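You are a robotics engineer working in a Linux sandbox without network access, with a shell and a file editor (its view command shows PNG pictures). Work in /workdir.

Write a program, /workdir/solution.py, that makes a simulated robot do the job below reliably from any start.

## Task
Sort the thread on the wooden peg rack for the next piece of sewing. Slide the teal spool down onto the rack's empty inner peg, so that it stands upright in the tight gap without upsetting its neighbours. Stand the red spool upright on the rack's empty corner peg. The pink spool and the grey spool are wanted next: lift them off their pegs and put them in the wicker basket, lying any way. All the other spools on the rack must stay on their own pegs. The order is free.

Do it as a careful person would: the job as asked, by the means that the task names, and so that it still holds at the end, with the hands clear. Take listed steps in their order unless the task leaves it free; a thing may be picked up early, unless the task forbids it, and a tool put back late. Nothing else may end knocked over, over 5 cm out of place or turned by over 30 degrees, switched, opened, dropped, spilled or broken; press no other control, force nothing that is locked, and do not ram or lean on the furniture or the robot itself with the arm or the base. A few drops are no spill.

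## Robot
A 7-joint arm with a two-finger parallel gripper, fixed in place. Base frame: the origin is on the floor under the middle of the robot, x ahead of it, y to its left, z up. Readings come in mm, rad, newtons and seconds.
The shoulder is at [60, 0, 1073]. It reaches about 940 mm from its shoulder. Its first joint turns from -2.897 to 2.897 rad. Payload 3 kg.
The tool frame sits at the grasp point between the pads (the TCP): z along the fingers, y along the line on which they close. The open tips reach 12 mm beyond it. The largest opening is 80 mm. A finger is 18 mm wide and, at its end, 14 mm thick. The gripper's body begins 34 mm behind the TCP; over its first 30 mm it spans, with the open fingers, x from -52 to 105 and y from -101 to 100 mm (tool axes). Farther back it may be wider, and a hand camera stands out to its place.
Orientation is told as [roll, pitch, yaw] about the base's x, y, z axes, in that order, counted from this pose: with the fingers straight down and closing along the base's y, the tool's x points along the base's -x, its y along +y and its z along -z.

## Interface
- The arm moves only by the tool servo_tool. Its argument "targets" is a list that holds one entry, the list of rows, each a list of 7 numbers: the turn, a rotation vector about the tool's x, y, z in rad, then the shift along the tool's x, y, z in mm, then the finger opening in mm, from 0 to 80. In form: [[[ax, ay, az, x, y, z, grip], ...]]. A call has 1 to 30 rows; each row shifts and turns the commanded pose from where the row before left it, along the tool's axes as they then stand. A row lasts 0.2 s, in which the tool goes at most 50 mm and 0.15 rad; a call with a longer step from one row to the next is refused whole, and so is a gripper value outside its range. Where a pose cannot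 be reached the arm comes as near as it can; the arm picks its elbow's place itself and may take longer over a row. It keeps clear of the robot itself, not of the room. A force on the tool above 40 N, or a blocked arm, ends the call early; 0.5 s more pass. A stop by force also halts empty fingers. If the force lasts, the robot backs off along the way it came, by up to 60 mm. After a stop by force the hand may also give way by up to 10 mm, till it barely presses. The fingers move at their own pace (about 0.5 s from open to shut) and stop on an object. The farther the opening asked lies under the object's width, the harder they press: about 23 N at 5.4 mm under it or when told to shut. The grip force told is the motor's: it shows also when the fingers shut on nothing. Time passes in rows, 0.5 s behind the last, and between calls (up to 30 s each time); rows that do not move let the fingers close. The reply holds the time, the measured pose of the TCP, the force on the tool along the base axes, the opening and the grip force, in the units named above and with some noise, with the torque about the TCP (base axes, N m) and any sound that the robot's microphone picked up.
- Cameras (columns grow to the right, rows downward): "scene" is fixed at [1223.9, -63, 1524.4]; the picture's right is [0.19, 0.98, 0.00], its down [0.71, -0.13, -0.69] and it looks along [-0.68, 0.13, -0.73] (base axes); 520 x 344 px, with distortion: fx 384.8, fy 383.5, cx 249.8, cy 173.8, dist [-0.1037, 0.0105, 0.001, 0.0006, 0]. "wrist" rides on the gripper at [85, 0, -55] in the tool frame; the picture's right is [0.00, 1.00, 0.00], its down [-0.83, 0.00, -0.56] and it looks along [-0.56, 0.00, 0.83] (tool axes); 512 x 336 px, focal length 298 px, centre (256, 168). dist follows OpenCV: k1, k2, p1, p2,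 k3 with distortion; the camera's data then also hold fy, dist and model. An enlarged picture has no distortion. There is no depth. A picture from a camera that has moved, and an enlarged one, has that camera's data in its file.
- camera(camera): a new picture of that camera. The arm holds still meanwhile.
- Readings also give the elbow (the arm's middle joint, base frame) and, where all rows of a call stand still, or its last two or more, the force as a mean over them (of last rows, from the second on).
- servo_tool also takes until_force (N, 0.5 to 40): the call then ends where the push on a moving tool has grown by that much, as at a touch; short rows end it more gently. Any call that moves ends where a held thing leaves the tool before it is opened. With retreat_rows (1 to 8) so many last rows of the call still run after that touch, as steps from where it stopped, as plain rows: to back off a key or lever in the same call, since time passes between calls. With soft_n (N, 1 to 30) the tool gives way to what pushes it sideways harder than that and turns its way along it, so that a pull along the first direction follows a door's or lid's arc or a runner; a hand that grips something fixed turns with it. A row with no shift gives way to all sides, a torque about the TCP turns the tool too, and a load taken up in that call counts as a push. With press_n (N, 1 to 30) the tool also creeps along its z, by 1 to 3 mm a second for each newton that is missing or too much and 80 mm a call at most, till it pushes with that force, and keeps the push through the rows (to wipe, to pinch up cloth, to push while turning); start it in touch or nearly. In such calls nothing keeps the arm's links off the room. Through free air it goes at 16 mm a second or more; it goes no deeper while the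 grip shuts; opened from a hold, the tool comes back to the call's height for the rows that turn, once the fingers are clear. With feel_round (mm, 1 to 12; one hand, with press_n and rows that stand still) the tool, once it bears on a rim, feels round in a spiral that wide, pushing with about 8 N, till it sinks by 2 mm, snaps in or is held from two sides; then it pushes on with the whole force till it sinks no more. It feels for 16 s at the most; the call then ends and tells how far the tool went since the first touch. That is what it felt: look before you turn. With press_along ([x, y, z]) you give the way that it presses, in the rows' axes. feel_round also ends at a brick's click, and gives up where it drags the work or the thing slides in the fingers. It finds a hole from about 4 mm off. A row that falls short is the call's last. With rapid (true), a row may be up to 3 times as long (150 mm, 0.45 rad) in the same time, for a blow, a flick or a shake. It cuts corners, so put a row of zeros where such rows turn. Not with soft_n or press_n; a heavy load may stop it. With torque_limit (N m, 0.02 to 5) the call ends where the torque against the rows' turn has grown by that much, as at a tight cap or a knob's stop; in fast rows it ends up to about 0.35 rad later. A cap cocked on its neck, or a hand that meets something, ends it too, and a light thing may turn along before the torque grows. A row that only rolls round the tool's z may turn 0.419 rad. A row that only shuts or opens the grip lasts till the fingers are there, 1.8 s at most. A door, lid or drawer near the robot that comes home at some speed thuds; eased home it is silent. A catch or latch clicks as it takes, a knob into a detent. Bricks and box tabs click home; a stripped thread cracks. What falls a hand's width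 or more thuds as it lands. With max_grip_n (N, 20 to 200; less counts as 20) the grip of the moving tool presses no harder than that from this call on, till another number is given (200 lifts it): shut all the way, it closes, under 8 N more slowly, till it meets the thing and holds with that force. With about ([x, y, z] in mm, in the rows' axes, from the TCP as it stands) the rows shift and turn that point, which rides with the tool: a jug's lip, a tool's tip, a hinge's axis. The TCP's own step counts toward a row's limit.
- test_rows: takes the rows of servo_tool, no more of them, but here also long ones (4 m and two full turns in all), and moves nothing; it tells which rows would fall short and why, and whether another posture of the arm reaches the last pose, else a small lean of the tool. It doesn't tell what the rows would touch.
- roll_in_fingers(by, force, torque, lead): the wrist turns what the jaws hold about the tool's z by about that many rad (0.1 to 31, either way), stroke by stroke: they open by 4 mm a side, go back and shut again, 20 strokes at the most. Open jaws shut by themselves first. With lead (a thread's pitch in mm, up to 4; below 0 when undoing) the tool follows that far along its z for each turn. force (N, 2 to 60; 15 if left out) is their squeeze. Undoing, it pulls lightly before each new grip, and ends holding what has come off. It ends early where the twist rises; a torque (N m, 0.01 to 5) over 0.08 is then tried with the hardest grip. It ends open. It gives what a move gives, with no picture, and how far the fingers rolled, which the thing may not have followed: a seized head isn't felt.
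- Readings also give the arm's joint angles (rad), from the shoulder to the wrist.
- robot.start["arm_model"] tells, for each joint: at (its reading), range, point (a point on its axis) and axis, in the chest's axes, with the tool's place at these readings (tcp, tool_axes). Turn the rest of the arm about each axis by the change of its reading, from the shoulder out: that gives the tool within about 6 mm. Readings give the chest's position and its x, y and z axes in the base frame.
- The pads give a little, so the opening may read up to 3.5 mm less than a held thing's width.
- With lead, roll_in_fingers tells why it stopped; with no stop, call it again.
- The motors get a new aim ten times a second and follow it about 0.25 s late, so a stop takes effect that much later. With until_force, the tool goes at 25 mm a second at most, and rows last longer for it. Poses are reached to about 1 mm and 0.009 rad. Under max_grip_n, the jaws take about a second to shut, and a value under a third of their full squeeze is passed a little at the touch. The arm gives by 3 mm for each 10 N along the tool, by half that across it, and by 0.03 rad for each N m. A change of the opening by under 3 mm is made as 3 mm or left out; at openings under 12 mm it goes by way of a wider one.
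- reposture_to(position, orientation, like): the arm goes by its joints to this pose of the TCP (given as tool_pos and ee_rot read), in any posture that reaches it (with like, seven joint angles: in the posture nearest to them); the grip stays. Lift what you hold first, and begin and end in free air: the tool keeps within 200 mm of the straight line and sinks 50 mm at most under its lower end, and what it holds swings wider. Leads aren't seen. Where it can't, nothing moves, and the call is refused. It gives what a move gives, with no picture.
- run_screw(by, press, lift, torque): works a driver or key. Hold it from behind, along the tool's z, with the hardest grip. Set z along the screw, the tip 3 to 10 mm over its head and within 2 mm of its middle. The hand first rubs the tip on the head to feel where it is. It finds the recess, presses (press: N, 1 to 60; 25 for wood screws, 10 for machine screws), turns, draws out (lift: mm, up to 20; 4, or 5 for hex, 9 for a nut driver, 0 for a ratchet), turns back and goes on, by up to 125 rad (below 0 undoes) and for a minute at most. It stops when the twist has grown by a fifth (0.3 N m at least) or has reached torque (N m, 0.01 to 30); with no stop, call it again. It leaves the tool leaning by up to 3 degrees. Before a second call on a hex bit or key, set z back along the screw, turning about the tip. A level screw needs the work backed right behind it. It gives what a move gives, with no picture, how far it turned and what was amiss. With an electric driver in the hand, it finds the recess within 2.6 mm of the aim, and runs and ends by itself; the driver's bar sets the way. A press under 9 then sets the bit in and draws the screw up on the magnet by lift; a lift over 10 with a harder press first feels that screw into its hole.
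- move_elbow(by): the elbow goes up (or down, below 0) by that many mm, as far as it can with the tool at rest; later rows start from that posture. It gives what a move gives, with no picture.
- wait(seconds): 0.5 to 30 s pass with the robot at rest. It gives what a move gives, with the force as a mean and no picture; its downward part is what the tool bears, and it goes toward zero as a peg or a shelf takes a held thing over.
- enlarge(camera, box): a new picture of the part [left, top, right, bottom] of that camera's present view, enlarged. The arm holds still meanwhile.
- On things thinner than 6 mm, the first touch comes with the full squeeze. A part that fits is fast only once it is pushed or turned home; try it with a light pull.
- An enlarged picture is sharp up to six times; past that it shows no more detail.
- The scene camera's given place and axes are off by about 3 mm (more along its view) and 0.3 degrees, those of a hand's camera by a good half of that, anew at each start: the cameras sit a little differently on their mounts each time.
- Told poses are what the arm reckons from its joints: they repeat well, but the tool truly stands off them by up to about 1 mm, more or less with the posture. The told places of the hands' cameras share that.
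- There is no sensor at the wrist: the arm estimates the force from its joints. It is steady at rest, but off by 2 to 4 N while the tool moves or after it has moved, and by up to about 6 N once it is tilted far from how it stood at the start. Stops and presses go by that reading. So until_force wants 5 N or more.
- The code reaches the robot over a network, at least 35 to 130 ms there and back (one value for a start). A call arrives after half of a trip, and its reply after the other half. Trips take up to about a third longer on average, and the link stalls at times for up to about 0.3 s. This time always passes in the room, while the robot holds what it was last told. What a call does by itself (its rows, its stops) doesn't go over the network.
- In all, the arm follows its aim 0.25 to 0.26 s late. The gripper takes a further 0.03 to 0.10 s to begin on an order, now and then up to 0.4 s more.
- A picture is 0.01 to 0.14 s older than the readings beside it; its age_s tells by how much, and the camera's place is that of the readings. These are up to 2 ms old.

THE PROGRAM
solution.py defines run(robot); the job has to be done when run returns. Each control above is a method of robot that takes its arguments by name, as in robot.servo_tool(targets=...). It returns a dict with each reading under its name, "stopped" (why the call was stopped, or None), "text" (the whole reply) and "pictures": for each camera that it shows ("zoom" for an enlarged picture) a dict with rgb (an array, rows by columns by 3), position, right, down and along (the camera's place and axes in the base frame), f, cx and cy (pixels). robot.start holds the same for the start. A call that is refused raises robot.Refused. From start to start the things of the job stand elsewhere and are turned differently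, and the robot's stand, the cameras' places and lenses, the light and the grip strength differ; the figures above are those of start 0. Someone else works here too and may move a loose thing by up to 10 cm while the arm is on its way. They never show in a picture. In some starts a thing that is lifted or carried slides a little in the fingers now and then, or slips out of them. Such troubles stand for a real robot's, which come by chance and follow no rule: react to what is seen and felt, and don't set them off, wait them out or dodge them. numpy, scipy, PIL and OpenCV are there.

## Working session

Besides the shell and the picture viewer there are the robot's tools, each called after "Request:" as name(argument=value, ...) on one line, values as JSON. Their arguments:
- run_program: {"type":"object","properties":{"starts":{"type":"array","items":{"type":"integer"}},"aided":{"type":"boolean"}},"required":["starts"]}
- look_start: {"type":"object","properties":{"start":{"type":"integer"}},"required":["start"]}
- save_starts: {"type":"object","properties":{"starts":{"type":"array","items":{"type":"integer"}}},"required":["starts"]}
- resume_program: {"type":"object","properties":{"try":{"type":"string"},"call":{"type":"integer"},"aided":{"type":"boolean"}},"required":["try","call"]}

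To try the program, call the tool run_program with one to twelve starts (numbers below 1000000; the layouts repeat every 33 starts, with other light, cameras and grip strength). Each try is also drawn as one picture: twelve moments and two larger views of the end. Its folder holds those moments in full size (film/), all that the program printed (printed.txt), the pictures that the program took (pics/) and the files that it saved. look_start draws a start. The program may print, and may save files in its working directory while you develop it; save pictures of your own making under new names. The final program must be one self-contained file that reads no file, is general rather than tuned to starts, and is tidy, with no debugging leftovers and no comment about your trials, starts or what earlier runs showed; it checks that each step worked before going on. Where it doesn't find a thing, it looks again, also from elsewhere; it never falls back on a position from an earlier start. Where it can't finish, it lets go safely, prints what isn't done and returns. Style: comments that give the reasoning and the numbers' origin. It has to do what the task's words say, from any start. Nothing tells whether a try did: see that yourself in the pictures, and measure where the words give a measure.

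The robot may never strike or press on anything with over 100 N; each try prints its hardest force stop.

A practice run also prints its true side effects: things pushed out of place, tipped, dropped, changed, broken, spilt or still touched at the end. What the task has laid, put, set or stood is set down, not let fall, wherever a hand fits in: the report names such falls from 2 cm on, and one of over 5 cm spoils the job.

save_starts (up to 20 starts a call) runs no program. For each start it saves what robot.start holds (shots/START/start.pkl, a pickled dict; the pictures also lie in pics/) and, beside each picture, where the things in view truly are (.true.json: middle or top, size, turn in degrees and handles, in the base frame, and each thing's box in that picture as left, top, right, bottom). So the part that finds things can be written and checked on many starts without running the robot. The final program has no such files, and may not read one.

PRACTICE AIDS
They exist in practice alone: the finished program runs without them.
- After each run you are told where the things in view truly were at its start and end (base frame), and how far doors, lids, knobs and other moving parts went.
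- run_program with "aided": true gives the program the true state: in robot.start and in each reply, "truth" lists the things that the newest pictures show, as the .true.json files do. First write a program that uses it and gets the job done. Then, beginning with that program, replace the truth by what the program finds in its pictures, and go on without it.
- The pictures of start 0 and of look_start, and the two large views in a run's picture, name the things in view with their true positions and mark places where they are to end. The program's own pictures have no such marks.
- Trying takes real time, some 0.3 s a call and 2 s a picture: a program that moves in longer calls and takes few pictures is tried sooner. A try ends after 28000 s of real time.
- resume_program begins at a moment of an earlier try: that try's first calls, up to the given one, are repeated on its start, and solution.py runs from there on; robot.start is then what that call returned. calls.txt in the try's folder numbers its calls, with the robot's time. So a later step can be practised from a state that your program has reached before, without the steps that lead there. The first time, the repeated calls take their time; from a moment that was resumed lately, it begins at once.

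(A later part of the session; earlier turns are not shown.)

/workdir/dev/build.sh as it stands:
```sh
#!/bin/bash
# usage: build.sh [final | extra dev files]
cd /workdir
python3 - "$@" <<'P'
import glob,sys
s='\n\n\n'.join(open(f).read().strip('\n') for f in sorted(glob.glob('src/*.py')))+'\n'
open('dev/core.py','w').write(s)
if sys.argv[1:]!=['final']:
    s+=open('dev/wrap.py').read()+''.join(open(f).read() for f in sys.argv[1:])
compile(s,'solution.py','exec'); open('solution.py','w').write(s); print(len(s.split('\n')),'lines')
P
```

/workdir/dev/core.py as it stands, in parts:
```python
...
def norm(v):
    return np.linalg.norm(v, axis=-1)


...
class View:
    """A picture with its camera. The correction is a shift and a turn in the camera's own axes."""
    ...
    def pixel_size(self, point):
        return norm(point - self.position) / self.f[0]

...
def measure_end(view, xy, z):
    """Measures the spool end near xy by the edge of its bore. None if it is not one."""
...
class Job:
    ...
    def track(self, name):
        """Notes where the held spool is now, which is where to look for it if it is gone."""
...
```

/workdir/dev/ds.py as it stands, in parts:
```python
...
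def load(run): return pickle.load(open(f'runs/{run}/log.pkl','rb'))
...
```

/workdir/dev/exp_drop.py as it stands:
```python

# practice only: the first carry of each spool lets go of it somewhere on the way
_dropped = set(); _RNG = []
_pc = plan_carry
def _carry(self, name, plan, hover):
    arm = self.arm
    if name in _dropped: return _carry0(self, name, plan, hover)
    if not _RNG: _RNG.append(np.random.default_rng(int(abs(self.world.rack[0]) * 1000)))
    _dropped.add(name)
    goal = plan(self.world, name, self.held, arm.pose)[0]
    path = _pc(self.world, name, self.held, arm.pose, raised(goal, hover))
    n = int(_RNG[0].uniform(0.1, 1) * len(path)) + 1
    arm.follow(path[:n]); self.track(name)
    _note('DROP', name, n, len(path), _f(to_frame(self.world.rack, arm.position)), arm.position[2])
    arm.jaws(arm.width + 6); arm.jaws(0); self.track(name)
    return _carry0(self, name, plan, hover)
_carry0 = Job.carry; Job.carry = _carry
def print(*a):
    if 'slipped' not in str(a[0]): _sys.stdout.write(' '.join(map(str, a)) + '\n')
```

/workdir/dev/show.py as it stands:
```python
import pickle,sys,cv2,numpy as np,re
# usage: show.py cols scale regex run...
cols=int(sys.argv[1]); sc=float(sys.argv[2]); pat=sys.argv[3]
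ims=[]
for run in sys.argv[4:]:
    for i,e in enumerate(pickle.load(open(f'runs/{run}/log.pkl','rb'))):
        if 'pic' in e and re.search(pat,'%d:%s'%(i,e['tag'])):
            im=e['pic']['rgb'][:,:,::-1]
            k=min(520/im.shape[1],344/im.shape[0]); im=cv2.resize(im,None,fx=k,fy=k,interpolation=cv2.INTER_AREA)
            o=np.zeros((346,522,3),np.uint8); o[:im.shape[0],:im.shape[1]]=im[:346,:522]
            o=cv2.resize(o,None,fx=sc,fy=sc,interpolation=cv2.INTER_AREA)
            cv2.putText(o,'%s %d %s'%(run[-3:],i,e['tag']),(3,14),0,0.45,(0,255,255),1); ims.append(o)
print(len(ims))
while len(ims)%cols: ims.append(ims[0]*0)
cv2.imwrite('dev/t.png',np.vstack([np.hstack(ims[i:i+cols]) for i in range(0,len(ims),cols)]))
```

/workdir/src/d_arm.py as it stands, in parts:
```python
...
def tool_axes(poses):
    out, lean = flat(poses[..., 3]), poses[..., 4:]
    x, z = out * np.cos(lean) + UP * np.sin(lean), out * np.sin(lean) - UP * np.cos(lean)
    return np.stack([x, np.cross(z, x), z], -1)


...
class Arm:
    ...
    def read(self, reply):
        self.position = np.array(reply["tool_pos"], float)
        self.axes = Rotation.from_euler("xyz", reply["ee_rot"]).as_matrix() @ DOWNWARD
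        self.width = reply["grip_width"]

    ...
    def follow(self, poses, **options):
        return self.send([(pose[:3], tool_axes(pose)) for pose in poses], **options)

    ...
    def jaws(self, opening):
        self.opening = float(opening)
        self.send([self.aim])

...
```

```bash
cd /workdir; python3 dev/summ.py runs/024* | sed 's/!slipped out of the fin/D/g'; grep -h "^DROP" runs/024*/notes.txt | awk '{printf "%s %s %s %s; ", $2,$5,$6,$7}'; grep -c "false\|row . " runs/024_start38/notes.txt; grep -n "stopped" runs/024_start38/notes.txt | cut -c1-150
```

```text
024_start33 F5 | teal D | teal ins | red D | red ins | pink | pink low | pink low | grey | grey low
024_start35 F3 | teal D | teal ins | red D | red ins | pink | grey
024_start36 F5 | teal D | teal ins | red D | red ins | pink | pink low | grey | grey low
024_start38 F3 | teal D | teal ins | red D | red ins | pink | pink low | grey | grey low
024_start39 F6 | teal D | teal ins | red D | red D | red ins | pink | grey | grey low
024_start40 F4 | teal D | teal low | teal ins | red D | red ins | pink | grey
teal [44.87, -91.91] 817.5; red [-173.65, -49.61] 813.0; pink [-349.26, -76.9] 914.2; grey [2.6, -132.0] 813.3; teal [13.58, -117.8] 813.1; red [-149.1, -77.8] 836.0; pink [-368.34, -24.15] 836.7; grey [-413.84, -104.89] 867.0; teal [20.46, -89.81] 816.7; red [-73.62, -106.03] 813.6; grey [-10.32, -106.8] 813.8; teal [153.9, -60.29] 813.8; red [-159.19, -14.68] 813.4; pink [-309.76, -50.51] 912.8; grey [-280.43, -60.8] 889.5; teal [32.64, -70.07] 841.3; pink [-337.82, -76.0] 849.4; grey [-120.46, -96.41] 813.4; teal [26.21, -55.07] 857.3; red [-86.76, -84.78] 842.3; pink [-335.05, -29.79] 900.6; grey [-236.02, -96.49] 914.9; 0
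84:  #68 mv ve_spool/put_on_peg/feel_down/shift/send 89.7 [668.1, 61.0, 806.8] F [-0.8, 0.5, 1.5] g 22.4 34.4 stopped in row 13: the force on the tool
154:  #122 mv ve_spool/put_on_peg/feel_down/shift/send 162.2 [616.8, 180.1, 806.7] F [-0.6, -0.1, 2.9] g 23.4 34.2 stopped in row 13: the force on the
217:  #175 mv put_in_basket/lower/feel_down/shift/send 238.9 [233.5, 348.4, 801.2] F [-1.7, -0.8, 2.3] g 23.2 34.1 stopped in row 30: the force on the
280:  #228 mv put_in_basket/lower/feel_down/shift/send 330.3 [325.0, 413.7, 800.7] F [0.4, -0.2, 2.1] g 22.0 33.3 stopped in row 30: the force on the 
```

```bash
cd /workdir; python3 - <<'P'
s=open('dev/exp_drop.py').read()
s=s.replace("arm.jaws(arm.width + 6); arm.jaws(0); self.track(name)","arm.opening = arm.width + 5; arm.follow(np.vstack([path[n:n + 3], path[-1:] if n >= len(path) else np.zeros((0, 5))]) ); arm.jaws(0); self.track(name)")
s=s.replace("""    arm.follow(path[:n]); self.track(name)
""","""    n = min(max(n, 2), len(path) - 2)
    arm.follow(path[:n - 1]); self.track(name)
    rows = arm.rows([(p[:3], tool_axes(p)) for p in path[n - 1:n + 3]])
    for r in rows[1:]: r[6] = arm.width + 5
    arm.read(self.robot.servo_tool(targets=[rows])); arm.aim = arm.position, arm.axes
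""").replace("arm.opening = arm.width + 5; arm.follow(np.vstack([path[n:n + 3], path[-1:] if n >= len(path) else np.zeros((0, 5))]) ); arm.jaws(0); self.track(name)","arm.jaws(0); self.track(name)")
s=s.replace("uniform(0.1, 1)","uniform(0.25, 1)")
open('dev/exp_drop.py','w').write(s)
P
dev/build.sh dev/exp_drop.py
```

```text
1831 lines
```

Request:
run_program(starts=[41,42,43,44,45,46], aided=true)

```text
start 41: the program ran to its end; ended at 368 s after 251 calls; force stops 0; side effects: none; picture: runs/025_start41/film.png
truly, at the start (base frame, mm): thread spool middle [723.0, -8.0, 774.0], turned 36.0 degrees; front free rack peg top [705.0, 168.0, 764.0], turned -45.0 degrees; thread spool middle [684.0, 37.0, 774.0], turned 49.0 degrees; back free rack peg top [653.0, 285.0, 764.0], turned -45.0 degrees; thread spool middle [620.0, 252.0, 788.0], turned -165.0 degrees; sewing basket middle [334.0, 448.0, 800.0], turned 145.0 degrees; thread spool middle [762.0, 111.0, 788.0], turned 35.0 degrees; thread spool middle [677.0, 196.0, 788.0], turned -85.0 degrees; thread spool middle [733.0, 139.0, 788.0], turned -5.0 degrees; thread spool middle [648.0, 224.0, 788.0], turned -125.0 degrees
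truly, at the end (base frame, mm): thread spool middle [706.0, 166.0, 788.0], turned 0.0 degrees; front free rack peg top [705.0, 166.0, 764.0], turned -45.0 degrees; thread spool middle [652.0, 284.0, 788.0], turned 45.0 degrees; back free rack peg top [652.0, 283.0, 764.0], turned -45.0 degrees; thread spool middle [301.0, 414.0, 782.0], turned 125.0 degrees; sewing basket middle [334.0, 448.0, 800.0], turned 145.0 degrees; thread spool middle [379.0, 474.0, 782.0], turned -58.0 degrees; thread spool middle [677.0, 195.0, 788.0], turned -85.0 degrees; thread spool middle [733.0, 139.0, 788.0], turned -5.0 degrees; thread spool middle [326.0, 472.0, 782.0], turned 102.0 degrees; thread spool middle [368.0, 410.0, 782.0], turned 55.0 degrees; stubby screwdriver middle [373.0, 670.0, 766.0], turned 127.0 degrees; tailors chalk middle [595.0, 477.0, 753.0], turned -20.0 degrees; lint brush middle [413.0, 704.0, 753.0], turned -31.0 degrees; empty bobbin middle [607.0, 644.0, 760.0], turned 79.0 degrees; empty bobbin middle [582.0, 672.0, 760.0], turned 48.0 degrees
truly, parts that move: speed pedal turns from 0 (shut) to 8 (open) degrees: -0 at the start, -0 to -0 on the way, -0 at the end
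All four spools are in their places.

start 42: the program ran to its end; ended at 304 s after 217 calls; force stops 0; side effects: none; picture: runs/025_start42/film.png
truly, at the start (base frame, mm): thread spool middle [623.0, 457.0, 774.0], turned -95.0 degrees; front free rack peg top [430.0, 567.0, 764.0], turned 0.0 degrees; thread spool middle [248.0, 535.0, 774.0], turned 5.0 degrees; back free rack peg top [310.0, 613.0, 764.0], turned 0.0 degrees; thread spool middle [310.0, 567.0, 788.0], turned -120.0 degrees; sewing basket middle [24.0, 475.0, 800.0], turned 0.0 degrees; thread spool middle [510.0, 567.0, 788.0], turned 80.0 degrees; thread spool middle [390.0, 567.0, 788.0], turned -40.0 degrees; thread spool middle [470.0, 567.0, 788.0], turned 40.0 degrees; thread spool middle [350.0, 567.0, 788.0], turned -80.0 degrees; thread spool middle [350.0, 613.0, 788.0], turned 40.0 degrees
truly, at the end (base frame, mm): thread spool middle [431.0, 566.0, 788.0], turned -179.0 degrees; front free rack peg top [431.0, 567.0, 764.0], turned 0.0 degrees; thread spool middle [311.0, 612.0, 788.0], turned -54.0 degrees; thread spool middle [119.0, 516.0, 782.0], turned -15.0 degrees; sewing basket middle [24.0, 475.0, 800.0], turned 0.0 degrees; thread spool middle [72.0, 538.0, 769.0], turned -105.0 degrees; thread spool middle [391.0, 566.0, 788.0], turned -40.0 degrees; thread spool middle [471.0, 567.0, 788.0], turned 40.0 degrees; thread spool middle [44.0, 460.0, 782.0], turned -43.0 degrees; thread spool middle [-26.0, 487.0, 782.0], turned -90.0 degrees; tailors chalk middle [134.0, 708.0, 753.0], turned 25.0 degrees; thread spool middle [351.0, 566.0, 788.0], turned -80.0 degrees; thread spool middle [350.0, 612.0, 788.0], turned 40.0 degrees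; thread spool middle [390.0, 612.0, 788.0], turned 80.0 degrees; speed pedal middle [280.0, 779.0, 779.0], turned to -0.0 degrees (shut 0.0, open 8.0); thread rack middle [410.0, 590.0, 776.0], turned 0.0 degrees
truly, parts that move: speed pedal turns from 0 (shut) to 8 (open) degrees: -0 at the start, -0 to -0 on the way, -0 at the end
All four spools are in their places.

start 43: the program ran to its end; ended at 833 s after 611 calls; force stops 0; side effects: none; picture: runs/025_start43/film.png
truly, at the start (base frame, mm): thread spool middle [619.0, 497.0, 774.0], turned -20.0 degrees; front free rack peg top [380.0, 517.0, 764.0], turned 0.0 degrees; thread spool middle [336.0, 390.0, 774.0], turned 94.0 degrees; back free rack peg top [260.0, 563.0, 764.0], turned 0.0 degrees; thread spool middle [260.0, 517.0, 788.0], turned -120.0 degrees; sewing basket middle [53.0, 428.0, 800.0], turned -175.0 degrees; thread spool middle [460.0, 517.0, 788.0], turned 80.0 degrees; thread spool middle [340.0, 517.0, 788.0], turned -40.0 degrees; thread spool middle [420.0, 517.0, 788.0], turned 40.0 degrees; thread spool middle [104.0, 420.0, 782.0], turned 95.0 degrees; thread spool middle [32.0, 441.0, 782.0], turned 142.0 degrees; thread spool middle [300.0, 517.0, 788.0], turned -80.0 degrees
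truly, at the end (base frame, mm): thread spool middle [380.0, 517.0, 788.0], turned -71.0 degrees; front free rack peg top [380.0, 517.0, 764.0], turned 0.0 degrees; thread spool middle [382.0, 424.0, 774.0], turned -142.0 degrees; back free rack peg top [260.0, 563.0, 764.0], turned 0.0 degrees; thread spool middle [153.0, 479.0, 782.0], turned 23.0 degrees; sewing basket middle [53.0, 428.0, 800.0], turned -175.0 degrees; thread spool middle [49.0, 379.0, 782.0], turned 21.0 degrees; thread spool middle [340.0, 517.0, 788.0], turned -40.0 degrees; thread spool middle [420.0, 517.0, 788.0], turned 40.0 degrees; thread spool middle [104.0, 420.0, 782.0], turned 95.0 degrees; thread spool middle [32.0, 441.0, 782.0], turned 142.0 degrees; thread spool middle [300.0, 517.0, 788.0], turned -80.0 degrees; thread spool middle [300.0, 563.0, 788.0], turned 40.0 degrees; tailors chalk middle [84.0, 658.0, 753.0], turned 25.0 degrees; thread spool middle [340.0, 563.0, 788.0], turned 80.0 degrees; thread rack middle [360.0, 540.0, 776.0], turned 0.0 degrees
truly, parts that move: speed pedal turns from 0 (shut) to 8 (open) degrees: -0 at the start, -0 to -0 on the way, -0 at the end
the red spool is not where it was
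the red spool is not where it was
the red spool is not where it was
the pink spool is nowhere to be seen
the rack is not where it was
the rack is not where it was
the rack is not where it was
the rack is not where it was
Not done: the spools red.

start 44: the program ran to its end; ended at 487 s after 355 calls; force stops 0; side effects: none; picture: runs/025_start44/film.png
truly, at the start (base frame, mm): thread spool middle [555.0, 469.0, 774.0], turned -42.0 degrees; front free rack peg top [430.0, 567.0, 764.0], turned 0.0 degrees; thread spool middle [309.0, 435.0, 774.0], turned -180.0 degrees; back free rack peg top [310.0, 613.0, 764.0], turned 0.0 degrees; thread spool middle [310.0, 567.0, 788.0], turned -120.0 degrees; sewing basket middle [90.0, 552.0, 800.0], turned 179.0 degrees; thread spool middle [510.0, 567.0, 788.0], turned 80.0 degrees; thread spool middle [390.0, 567.0, 788.0], turned -40.0 degrees; thread spool middle [470.0, 567.0, 788.0], turned 40.0 degrees; thread spool middle [350.0, 567.0, 788.0], turned -80.0 degrees; thread spool middle [350.0, 613.0, 788.0], turned 40.0 degrees; thread spool middle [390.0, 613.0, 788.0], turned 80.0 degrees
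truly, at the end (base frame, mm): thread spool middle [430.0, 568.0, 788.0], turned -106.0 degrees; front free rack peg top [430.0, 568.0, 764.0], turned 0.0 degrees; thread spool middle [311.0, 615.0, 788.0], turned -99.0 degrees; back free rack peg top [310.0, 614.0, 764.0], turned 0.0 degrees; thread spool middle [262.0, 514.0, 761.0], turned -143.0 degrees; sewing basket middle [90.0, 552.0, 800.0], turned 179.0 degrees; thread spool middle [172.0, 496.0, 782.0], turned 34.0 degrees; thread spool middle [390.0, 568.0, 788.0], turned -40.0 degrees; thread spool middle [470.0, 568.0, 788.0], turned 40.0 degrees; thread spool middle [140.0, 539.0, 782.0], turned 89.0 degrees; thread spool middle [70.0, 567.0, 782.0], turned 136.0 degrees; thread spool middle [350.0, 568.0, 788.0], turned -80.0 degrees; thread spool middle [350.0, 614.0, 788.0], turned 40.0 degrees; tailors chalk middle [134.0, 708.0, 753.0], turned 25.0 degrees; thread spool middle [390.0, 614.0, 788.0], turned 80.0 degrees; thread rack middle [410.0, 591.0, 776.0], turned 0.0 degrees
truly, parts that move: speed pedal turns from 0 (shut) to 8 (open) degrees: -0 at the start, -0 to -0 on the way, -0 at the end
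the hand does not fit round the pink spool
the hand does not fit round the pink spool
the hand does not fit round the pink spool
the hand does not fit round the pink spool
the hand does not fit round the pink spool
the hand does not fit round the pink spool
the hand does not fit round the pink spool
the hand does not fit round the pink spool
the hand does not fit round the pink spool
Not done: the spools pink.

start 45: the program ran to its end; ended at 515 s after 356 calls; force stops 0; side effects: none; picture: runs/025_start45/film.png
truly, at the start (base frame, mm): thread spool middle [458.0, 410.0, 774.0], turned 56.0 degrees; front free rack peg top [430.0, 567.0, 764.0], turned 0.0 degrees; thread spool middle [374.0, 493.0, 774.0], turned 141.0 degrees; back free rack peg top [310.0, 613.0, 764.0], turned 0.0 degrees; thread spool middle [310.0, 567.0, 788.0], turned -120.0 degrees; sewing basket middle [63.0, 505.0, 800.0], turned -178.0 degrees; thread spool middle [510.0, 567.0, 788.0], turned 80.0 degrees; thread spool middle [390.0, 567.0, 788.0], turned -40.0 degrees; thread spool middle [470.0, 567.0, 788.0], turned 40.0 degrees; thread spool middle [350.0, 567.0, 788.0], turned -80.0 degrees; thread spool middle [113.0, 495.0, 782.0], turned 92.0 degrees
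truly, at the end (base frame, mm): thread spool middle [429.0, 568.0, 788.0], turned -12.0 degrees; front free rack peg top [429.0, 568.0, 764.0], turned -1.0 degrees; thread spool middle [310.0, 615.0, 788.0], turned 111.0 degrees; back free rack peg top [309.0, 615.0, 764.0], turned -1.0 degrees; thread spool middle [157.0, 544.0, 782.0], turned -155.0 degrees; sewing basket middle [63.0, 505.0, 800.0], turned -178.0 degrees; thread spool middle [55.0, 457.0, 782.0], turned 94.0 degrees; thread spool middle [389.0, 568.0, 788.0], turned -41.0 degrees; thread spool middle [469.0, 567.0, 788.0], turned 39.0 degrees; thread spool middle [42.0, 519.0, 782.0], turned 139.0 degrees; thread spool middle [113.0, 495.0, 782.0], turned 92.0 degrees; tailors chalk middle [134.0, 708.0, 753.0], turned 25.0 degrees; thread spool middle [349.0, 568.0, 788.0], turned -81.0 degrees; stubby screwdriver middle [-160.0, 688.0, 766.0], turned 172.0 degrees; thread spool middle [350.0, 614.0, 788.0], turned 39.0 degrees; lint brush middle [-156.0, 740.0, 753.0], turned 14.0 degrees
truly, parts that move: speed pedal turns from 0 (shut) to 8 (open) degrees: -0 at the start, -0 to -0 on the way, -0 at the end
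All four spools are in their places.

start 46: the program ran to its end; ended at 313 s after 233 calls; force stops 0; side effects: none; picture: runs/025_start46/film.png
truly, at the start (base frame, mm): thread spool middle [644.0, 409.0, 774.0], turned -117.0 degrees; front free rack peg top [480.0, 567.0, 764.0], turned 0.0 degrees; thread spool middle [553.0, 402.0, 774.0], turned -103.0 degrees; back free rack peg top [360.0, 613.0, 764.0], turned 0.0 degrees; thread spool middle [360.0, 567.0, 788.0], turned -120.0 degrees; sewing basket middle [70.0, 530.0, 800.0], turned 0.0 degrees; thread spool middle [560.0, 567.0, 788.0], turned 80.0 degrees; thread spool middle [440.0, 567.0, 788.0], turned -40.0 degrees; thread spool middle [520.0, 567.0, 788.0], turned 40.0 degrees; thread spool middle [400.0, 567.0, 788.0], turned -80.0 degrees; thread spool middle [400.0, 613.0, 788.0], turned 40.0 degrees; thread spool middle [440.0, 613.0, 788.0], turned 80.0 degrees
truly, at the end (base frame, mm): thread spool middle [481.0, 568.0, 788.0], turned -2.0 degrees; thread spool middle [362.0, 613.0, 788.0], turned -84.0 degrees; thread spool middle [190.0, 512.0, 782.0], turned -81.0 degrees; sewing basket middle [70.0, 530.0, 800.0], turned 0.0 degrees; thread spool middle [101.0, 473.0, 782.0], turned 101.0 degrees; thread spool middle [441.0, 568.0, 788.0], turned -40.0 degrees; thread spool middle [521.0, 567.0, 788.0], turned 40.0 degrees; thread spool middle [90.0, 515.0, 782.0], turned -43.0 degrees; thread spool middle [20.0, 542.0, 782.0], turned -90.0 degrees; stubby screwdriver middle [-110.0, 688.0, 766.0], turned 172.0 degrees; tailors chalk middle [184.0, 708.0, 753.0], turned 25.0 degrees; lint brush middle [-106.0, 740.0, 753.0], turned 14.0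 degrees; thread spool middle [401.0, 568.0, 788.0], turned -80.0 degrees; thread spool middle [401.0, 614.0, 788.0], turned 40.0 degrees; empty bobbin middle [74.0, 834.0, 760.0], turned 124.0 degrees; bobbin middle [112.0, 831.0, 760.0], turned 155.0 degrees
truly, parts that move: speed pedal turns from 0 (shut) to 8 (open) degrees: -0 at the start, -0 to -0 on the way, -0 at the end
All four spools are in their places.
```

```bash
cd /workdir; python3 dev/summ.py runs/025* | sed 's/!slipped out of the fin/D/g'; grep -n "^DROP\|^inspect\|SETBACK\|^locate\|^refit\|^spot_spools" runs/025_start43/notes.txt | grep -v "^[0-9]*:\(pick\|put_on_peg\)" | sed 's/\[[0-9. ,]*\] ->/->/' | awk 'NR>8' | cut -c1-170 | head -60
```

```text
025_start41 F4 | teal D | teal ins | red D | red ins | pink | pink low | grey | grey low
025_start42 F5 | teal D | teal ins | red D | red ins | pink | grey
025_start43 F7 | teal D | teal ins | red D !is not where it was ? ? t ? ? t ? LOST | grey | red ins !the rack is not where  low | red D | red D | red D | pink | red low | red ins !the rack is not where  low | red D | red ins !the rack is not where  low | red ins !the rack is not where  D
025_start44 F4 | teal D | teal ins | red D | red ins | pink !the hand does not fit  | grey !the hand does not fit 
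025_start45 F5 | teal D | teal ins | red D | red low | red t low | red ins | pink | grey | grey low | grey low | grey low
025_start46 F4 | teal D | teal slid(3,0.03) ins | red D | red ins | pink | grey ?
48:DROP teal 16 43 [138.8, -93.11] 812.3
61:spot_spools teal -> ((0.72, S([517.9 448.9 772.7] [0.006, -0.029, 1.0]))) 
65:inspect teal S([498.3 445.7 774. ] [0.0, 0.0, 1.0]) -> S([517.6 447.8 774. ] [0.0, 0.0, 1.0]) 
66:locate teal -> True 
83:refit_rack -> [358.48, 538.67, 0.0] 
96:inspect teal S([378.3 515.4 788.6] [0.006, -0.001, 1.0]) -> S([378.3 515.7 788. ] [0.0, 0.0, 1.0]) 
97:locate teal -> True 
104:inspect red S([334.3 388.6 774. ] [0.0, 0.0, 1.0]) -> S([334.2 388.9 774. ] [0.0, 0.0, 1.0]) 
105:locate red -> True 
118:DROP red 22 29 [-96.4, -6.74] 874.7
133:inspect red S([262.2 532.  788. ] [0.0, 0.0, 1.0]) -> S([263.8 529.1 788. ] [0.0, 0.0, 1.0]) 
134:locate red -> True 
138:recheck SETBACK the red spool is not where it was
150:inspect red S([263.8 529.1 788. ] [0.0, 0.0, 1.0]) -> S([262.5 530.  788. ] [0.0, 0.0, 1.0]) 
151:locate red -> True 
155:recheck SETBACK the red spool is not where it was
167:inspect red S([262.5 530.  788. ] [0.0, 0.0, 1.0]) -> S([263.6 530.2 788. ] [0.0, 0.0, 1.0]) 
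168:locate red -> True 
172:recheck SETBACK the red spool is not where it was
178:spot_spools pink -> ((0.22, S([265.3 517.7 761.6] [-0.664, 0.081, 0.743]))) 
179:inspect pink S([258.3 515.2 788. ] [0.0, 0.0, 1.0]) -> None 
182:spot_spools pink -> ((0.16, S([ 27.8 510.8 797.8] [-0.15, 0.293, 0.944])), (0.12, S([ 14.1 501.2 765.1] [-0.082, 0.566, 0.82]))) 
185:spot_spools pink -> ((0.13, S([119.9 542.8 789.8] [-0.051, 0.261, 0.964]))) 
188:spot_spools pink -> ((0.41, S([257.9 513.9 777.6] [0.105, 0.964, -0.246])), (0.21, S([269.8 566.2 803.3] [-0.013, -0.071, 0.997])), (0.14, S([ 20.8 508.  799.5] [0.07
191:spot_spools pink -> () 
192:inspect pink S([257.9 513.9 777.6] [0.105, 0.964, -0.246]) -> None 
195:spot_spools pink -> ((0.17, S([195.5 339.3 805.8] [0.09, -0.22, 0.971])), (0.14, S([193.  320.  780.1] [0.249, -0.398, 0.883])), (0.14, S([178.3 331.7 776. ] [0.072, 
198:spot_spools pink -> ((0.19, S([265.3 510.1 815.2] [0.102, 0.146, 0.984])), (0.12, S([264.7 520.9 759.4] [0.585, -0.104, 0.804])), (0.11, S([ 35.  727.4 805.5] [0.002,
201:spot_spools pink -> ((0.16, S([ 16.2 542.  788.9] [-0.026, 0.461, 0.887])), (0.15, S([-104.2  512.2  796.6] [-0.207, 0.094, 0.974])), (0.15, S([-111.9  552.8  765.9] 
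204:spot_spools pink -> ((0.06, S([706.4 345.7 799.4] [-0.289, -0.278, 0.916])), (0.05, S([285.1 547.  791.3] [0.06, 0.273, 0.96])), (0.05, S([675.7 319.2 783. ] [-0.084,
207:spot_spools pink -> () 
210:spot_spools pink -> ((0.20, S([-144.8  364.6  758.7] [-0.473, -0.038, 0.88])), (0.17, S([-124.6  325.2  766.1] [-0.64, -0.081, 0.764])), (0.17, S([-133.7  337.2  772.
213:spot_spools pink -> ((0.09, S([404.1 514.8 803. ] [0.042, 0.001, 0.999])), (0.05, S([399.7 596.  770.8] [-0.48, -0.042, 0.876]))) 
216:spot_spools pink -> ((0.14, S([ 95.3 499.1 766.3] [-0.163, -0.107, 0.981]))) 
219:spot_spools pink -> () 
232:spot_spools pink -> ((0.30, S([270.7 513.6 753.1] [0.043, -0.087, 0.995])), (0.05, S([337.6 739.2 796.9] [-0.037, -0.573, 0.819]))) 
235:spot_spools pink -> () 
236:inspect pink S([270.7 513.6 753.1] [0.043, -0.087, 0.995]) -> None 
239:spot_spools pink -> ((0.29, S([271.3 510.4 747.7] [0.044, -0.038, 0.998])), (0.22, S([280.3 503.9 793.5] [0.114, -0.033, 0.993])), (0.10, S([349.  770.7 797. ] [0.48,
242:spot_spools pink -> () 
243:inspect pink S([271.3 510.4 747.7] [0.044, -0.038, 0.998]) -> None 
246:spot_spools pink -> ((0.21, S([270.1 571.4 801. ] [-0.007, -0.047, 0.999])), (0.14, S([ 43.3 514.3 791.7] [-0.032, 0.154, 0.988])), (0.14, S([-17.2 449.9 790.5] [-0.5
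249:spot_spools pink -> ((0.20, S([220.6 505.4 794.8] [0.602, -0.024, 0.798])), (0.17, S([197.1 338.6 804.1] [0.098, -0.233, 0.968])), (0.14, S([176.  333.1 776.7] [0.106
252:spot_spools pink -> ((0.26, S([259.7 514.1 770.1] [-0.817, 0.557, 0.15]))) 
255:spot_spools pink -> ((0.19, S([215.2 427.4 793.7] [0.17, 0.041, 0.984])), (0.18, S([238.1 460.8 778.5] [0.312, 0.046, 0.949])), (0.18, S([202.7 403.6 789.7] [0.141, 0
258:spot_spools pink -> () 
261:spot_spools pink -> () 
265:spot_spools pink -> ((0.15, S([187.8 324.9 765.2] [0.176, -0.293, 0.94])), (0.13, S([158.1 336.7 772.2] [-0.009, -0.125, 0.992]))) 
269:spot_spools pink -> ((0.08, S([790.6 596.9 754.5] [0.094, -0.159, 0.983])), (0.08, S([848.9 605.8 783.8] [-0.376, -0.07, 0.924])), (0.07, S([741.8 594.  799. ] [-0.34
272:spot_spools pink -> () 
275:spot_spools pink -> ((0.08, S([682.2 430.2 801.3] [-0.33, -0.122, 0.936]))) 
279:spot_spools pink -> ((0.13, S([-81.9 489.1 757. ] [-0.168, -0.087, 0.982])), (0.07, S([-232.4  618.5  775.8] [-0.365, -0.244, 0.898]))) 
282:spot_spools pink -> ((0.27, S([253.8 512.  812.3] [-0.066, -0.02, 0.998]))) 
285:spot_spools pink -> ((0.23, S([208.5 504.5 803. ] [-0.017, -0.025, 1.0])), (0.16, S([152.9 475.  763.8] [-0.12, -0.0, 0.993])), (0.11, S([155.7 468.3 794.8] [-0.146, 
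288:spot_spools pink -> ((0.24, S([255.2 509.5 769.6] [0.279, -0.648, 0.709])), (0.14, S([-10.3 476.4 791.1] [-0.14, -0.17, 0.975])), (0.13, S([ 22.4 365.9 794.6] [0.058,
291:spot_spools pink -> ((0.40, S([262.3 507.1 823.2] [-0.012, -0.054, 0.998])), (0.17, S([-128.7  473.9  784.1] [-0.442, 0.053, 0.896])), (0.16, S([-99.9 436.  782. ] [-
294:spot_spools pink -> () 
295:inspect pink S([262.3 507.1 823.2] [-0.012, -0.054, 0.998]) -> None 
298:spot_spools pink -> ((0.21, S([222.7 467.7 795.1] [0.207, 0.323, 0.924])), (0.10, S([ 44.4 758.1 799.8] [-0.295, -0.169, 0.941])), (0.10, S([ 12.5 773.1 762.6] [-0.28
301:spot_spools pink -> ((0.19, S([-129.4  355.9  770.5] [-0.431, -0.059, 0.9])), (0.17, S([-133.   384.   784.7] [-0.451, -0.068, 0.89])), (0.17, S([-112.9  385.3  767.9
```

```bash
cd /workdir; sed -n '125,137p;176,178p' runs/025_start43/notes.txt | grep PIC; grep -n "refit_rack.*None" -B4 runs/025_start43/notes.txt | grep PIC | tail -2; grep -n "SETBACK the hand does not" -B14 runs/025_start44/notes.txt | head -16 | grep "PIC\|inspect" | cut -c1-150
```

```text
  #99 PIC 28 sort/follow_basket/sight_basket/overlook/look_from/look
  #102 PIC 29 sort/follow_rack/sight_rack/overlook/look_from/look
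  #105 PIC 30 sort/locate/inspect/look_at/look_from/look
  #106 PIC 31 sort/locate/inspect/zoom/look
  #109 PIC 32 sort/move_spool/pick/recheck/look
  #141 PIC 43 sort/locate/inspect/look_at/look_from/look
726-  #596 PIC 172 sort/move_spool/put_on_peg/read_hand/look
729-  #597 PIC 173 sort/move_spool/put_on_peg/look
194-  #154 PIC 43 sort/follow_rack/sight_rack/overlook/look_from/look
196-  #157 PIC 44 sort/locate/inspect/look_at/look_from/look
199-  #160 PIC 45 sort/locate/inspect/look_at/look_from/look
200-  #161 PIC 46 sort/locate/inspect/zoom/look
202-  #164 PIC 47 sort/locate/inspect/look_at/look_from/look
203-  #165 PIC 48 sort/locate/inspect/zoom/look
205-inspect pink S([241.6 543.2 774. ] [0.0, 0.0, 1.0]) -> S([262.  513.6 762. ] [0.593, -0.805, 0.017]) 
```

```bash
cd /workdir; python3 dev/show.py 2 1 '^(30|32|43|173):' 025_start43; cp dev/t.png dev/t2.png; python3 dev/show.py 2 1 '^(43|45):' 025_start44; python3 -c "
import cv2,numpy as np
cv2.imwrite('dev/t.png',np.vstack([cv2.imread('dev/t2.png'),cv2.imread('dev/t.png')]))"
```

```text
4
2
```

View /workdir/dev/t.png

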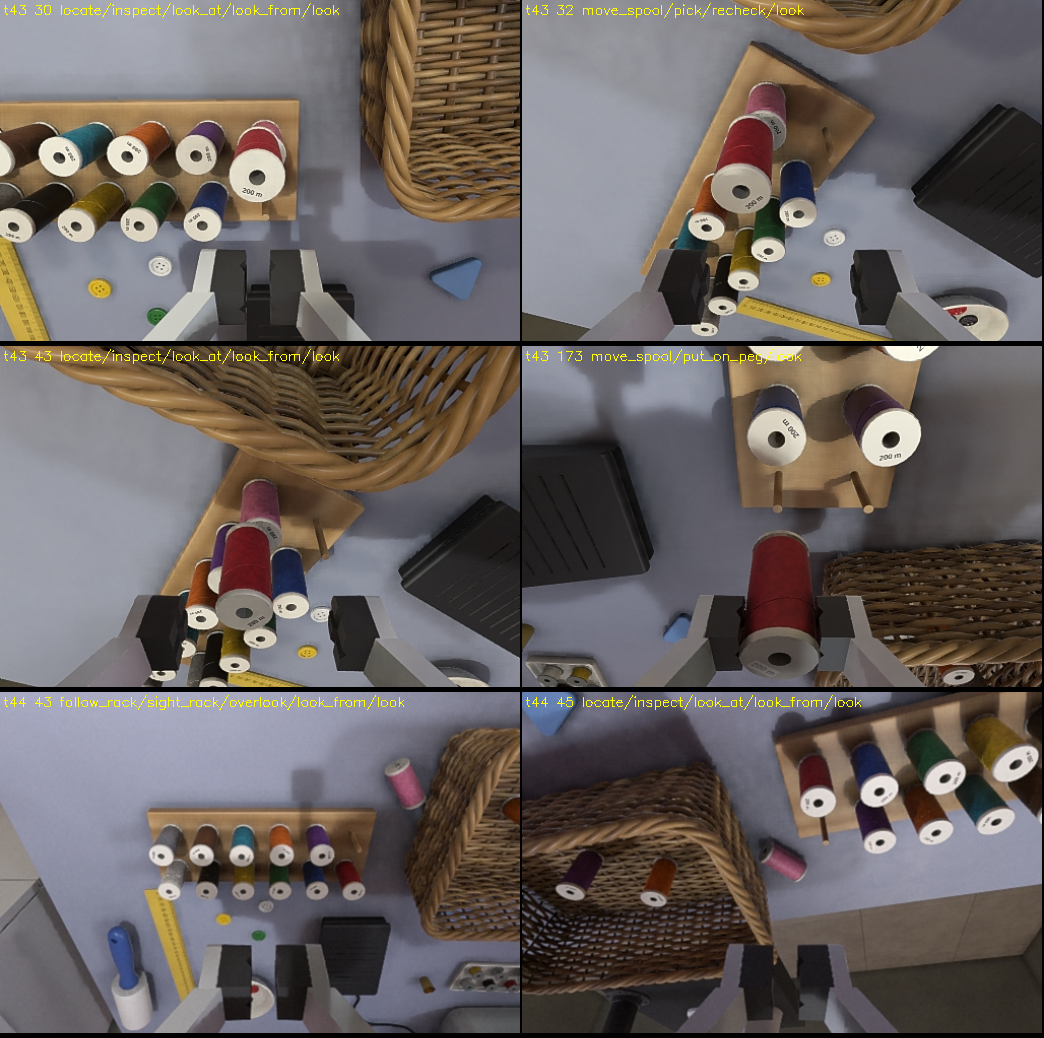

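```bash
cd /workdir; grep -n "left the tool\|pick/jaws\|^read_hand" runs/025_start43/notes.txt | cut -c1-175 | tail -24; cat dev/ds.py | head -20; cat > dev/t24.py <<'P'
exec(open('dev/ds.py').read())
import glob
R=[]
_fc=fit_circle
def fit_circle(p,n):
    c,r=_fc(p,n); global last; last=np.median(norm(p-c)); return c,r
for run in sorted(glob.glob('runs/02[2-5]_*'))[::2]:
    for e in load(run[5:]):
        if e['rack'] is None or 'zoom' in e['tag'] or 'read_hand' in e['tag'] or 'views' in e['tag']: continue
        v=View(e['pic'],e['cor'])
        for t in e['truth'] or []:
            if t['name']=='thread spool' and t.get('tilt',0)<3:
                c=np.array(t['centre'],float); end=measure_end(v,c[:2],c[2]+24)
                if end: R.append((v.pixel_size(c),last))
R=np.array(R)
for a,b in ((0,.4),(.4,.6),(.6,.8),(.8,1.1),(1.1,3)):
    m=(R[:,0]>a)&(R[:,0]<=b); print(a,b,m.sum(),np.percentile(R[m,1],[0,0.5,5,50,95,99.5,100]).round(2).tolist() if m.any() else '')
P
python3 dev/t24.py
```

```text
44:  #37 mv sort/move_spool/pick/jaws/send 46.3 [616.2, 496.3, 792.6] F [0.1, -0.8, 2.1] g 21.8 32.0 
75:  #61 mv sort/move_spool/pick/jaws/send 75.1 [517.0, 447.6, 793.1] F [-0.2, -1.0, 2.0] g 21.8 32.1 
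81:read_hand teal S([-0.1 -0.  19.1] [0.003, 0.0, -1.0]) -> S([-0.3 -0.6 18.4] [0.001, -0.007, -1.0]) 
114:  #90 mv sort/move_spool/pick/jaws/send 110.3 [334.0, 389.7, 792.7] F [0.3, 0.3, 1.9] g 23.0 31.8 
337:  #291 mv sort/move_spool/pick/jaws/send 384.2 [459.2, 516.7, 807.3] F [-0.8, 0.3, 0.8] g 22.4 32.0 
387:  #331 mv sort/move_spool/pick/jaws/send 437.6 [265.4, 510.8, 855.6] F [0.6, -0.2, 1.6] g 22.7 32.6 
393:read_hand red S([-1.3 -0.  19.2] [-0.016, 0.0, -1.0]) -> S([-0.2  0.8 19.4] [-0.01, -0.005, -1.0]) 
425:  #360 mv sort/move_spool/pick/jaws/send 478.2 [527.1, 448.5, 793.0] F [0.9, -0.7, 1.0] g 23.5 32.5 
427:  #362 mv /move_spool/put_on_peg/carry/follow/send 480.9 [476.6, 439.1, 812.6] F [1.3, -1.2, 0.5] g 0.0 24.9 stopped in row 9: the held thing left the tool; the commanded 
454:  #383 mv sort/move_spool/pick/jaws/send 502.6 [497.6, 442.4, 792.9] F [0.6, -1.6, 1.1] g 23.2 31.6 
457:  #386 mv /move_spool/put_on_peg/carry/follow/send 510.6 [279.1, 472.6, 860.3] F [0.6, -1.3, 0.6] g 0.0 24.0 stopped in row 5: the held thing left the tool; the commanded 
495:  #415 mv sort/move_spool/pick/jaws/send 548.0 [321.5, 469.9, 773.1] F [-1.5, 0.1, 3.1] g 47.6 32.4 
497:  #417 mv ove_spool/put_on_table/carry/follow/send 555.8 [451.4, 423.4, 795.4] F [-0.2, -0.6, 1.1] g 0.0 21.8 stopped in row 25: the held thing left the tool; the commande
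524:  #440 mv sort/move_spool/pick/jaws/send 582.4 [261.3, 515.3, 807.1] F [-0.6, 0.4, 1.9] g 21.8 32.0 
584:  #484 mv sort/move_spool/pick/jaws/send 644.3 [459.1, 401.5, 768.7] F [0.3, -2.1, 1.1] g 21.6 31.7 
613:  #508 mv sort/move_spool/pick/jaws/send 680.0 [525.7, 448.7, 793.6] F [0.5, -0.6, 2.6] g 22.1 32.1 
620:read_hand red S([ 0.1 -0.  19.6] [-0.005, 0.0, -1.0]) -> S([-1.8  0.6 19.2] [-0.009, 0.002, -1.0]) 
652:  #538 mv sort/move_spool/pick/jaws/send 729.5 [525.8, 451.1, 792.9] F [-0.2, -1.1, 2.0] g 23.5 32.0 
654:  #540 mv /move_spool/put_on_peg/carry/follow/send 732.5 [459.4, 436.0, 812.9] F [-0.4, -0.5, 0.8] g 0.0 22.0 stopped in row 11: the held thing left the tool; the commande
681:  #561 mv sort/move_spool/pick/jaws/send 754.2 [478.7, 438.9, 793.9] F [-0.6, 0.0, 1.7] g 21.8 31.7 
688:read_hand red S([-0.1  0.  19.9] [0.002, 0.0, -1.0]) -> S([-0.5  0.6 19.5] [-0.003, 0.007, -1.0]) 
721:  #592 mv sort/move_spool/pick/jaws/send 802.2 [524.4, 449.9, 792.4] F [-1.0, -1.2, 1.4] g 23.5 32.1 
728:read_hand red S([-0.4  0.  18.4] [0.0, 0.0, -1.0]) -> S([-2.1  1.3 18.3] [-0.014, 0.001, -1.0]) 
732:  #599 mv clear_off/put_on_table/carry/follow/send 822.4 [383.5, 419.0, 812.5] F [-0.2, 0.2, 2.5] g 0.0 24.3 stopped in row 30: the held thing left the tool; the commanded
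import pickle,sys,time,glob
exec(open('dev/core.py').read())
np.set_printoptions(precision=1,suppress=True,linewidth=200)
def things(t): return t['things'] if isinstance(t,dict) else (t or [])
def load(run): return pickle.load(open(f'runs/{run}/log.pkl','rb'))
def mkview(e):
    v=View(e['pic'],e['cor']); v.hidden=v.covered(e['p']+finger_points(e['grip'],s)@e['R'].T for s in(-1,1)); return v
def draw(im,v,sp,col):
    ac=np.linalg.svd(sp.axis[None])[2][1:]; a=np.linspace(0,2*np.pi,24); ring=np.c_[np.cos(a),np.sin(a)]@ac*FACE_R
    for k in(-1,1): cv2.polylines(im,[(v.project(sp.centre+k*24*sp.axis+ring)*16).astype(np.int32)],True,col,1,cv2.LINE_AA,4)
def montage(ims,cols,sc):
    ims=[cv2.resize(i,(int(512*sc),int(336*sc)),interpolation=cv2.INTER_AREA) for i in ims]
    while len(ims)%cols: ims.append(ims[0]*0)
    cv2.imwrite('dev/t.png',np.vstack([np.hstack(ims[i:i+cols]) for i in range(0,len(ims),cols)])[:,:,::-1])
0 0.4 67 [3.23, 3.27, 3.34, 3.47, 3.52, 3.58, 3.58]
0.4 0.6 402 [3.04, 3.11, 3.22, 3.38, 3.45, 3.48, 3.48]
0.6 0.8 939 [1.28, 2.9, 3.08, 3.3, 3.4, 3.43, 3.45]
0.8 1.1 772 [1.91, 2.67, 2.83, 3.15, 3.3, 3.37, 3.38]
1.1 3 1358 [2.28, 2.46, 2.56, 2.99, 3.21, 3.29, 3.32]
```

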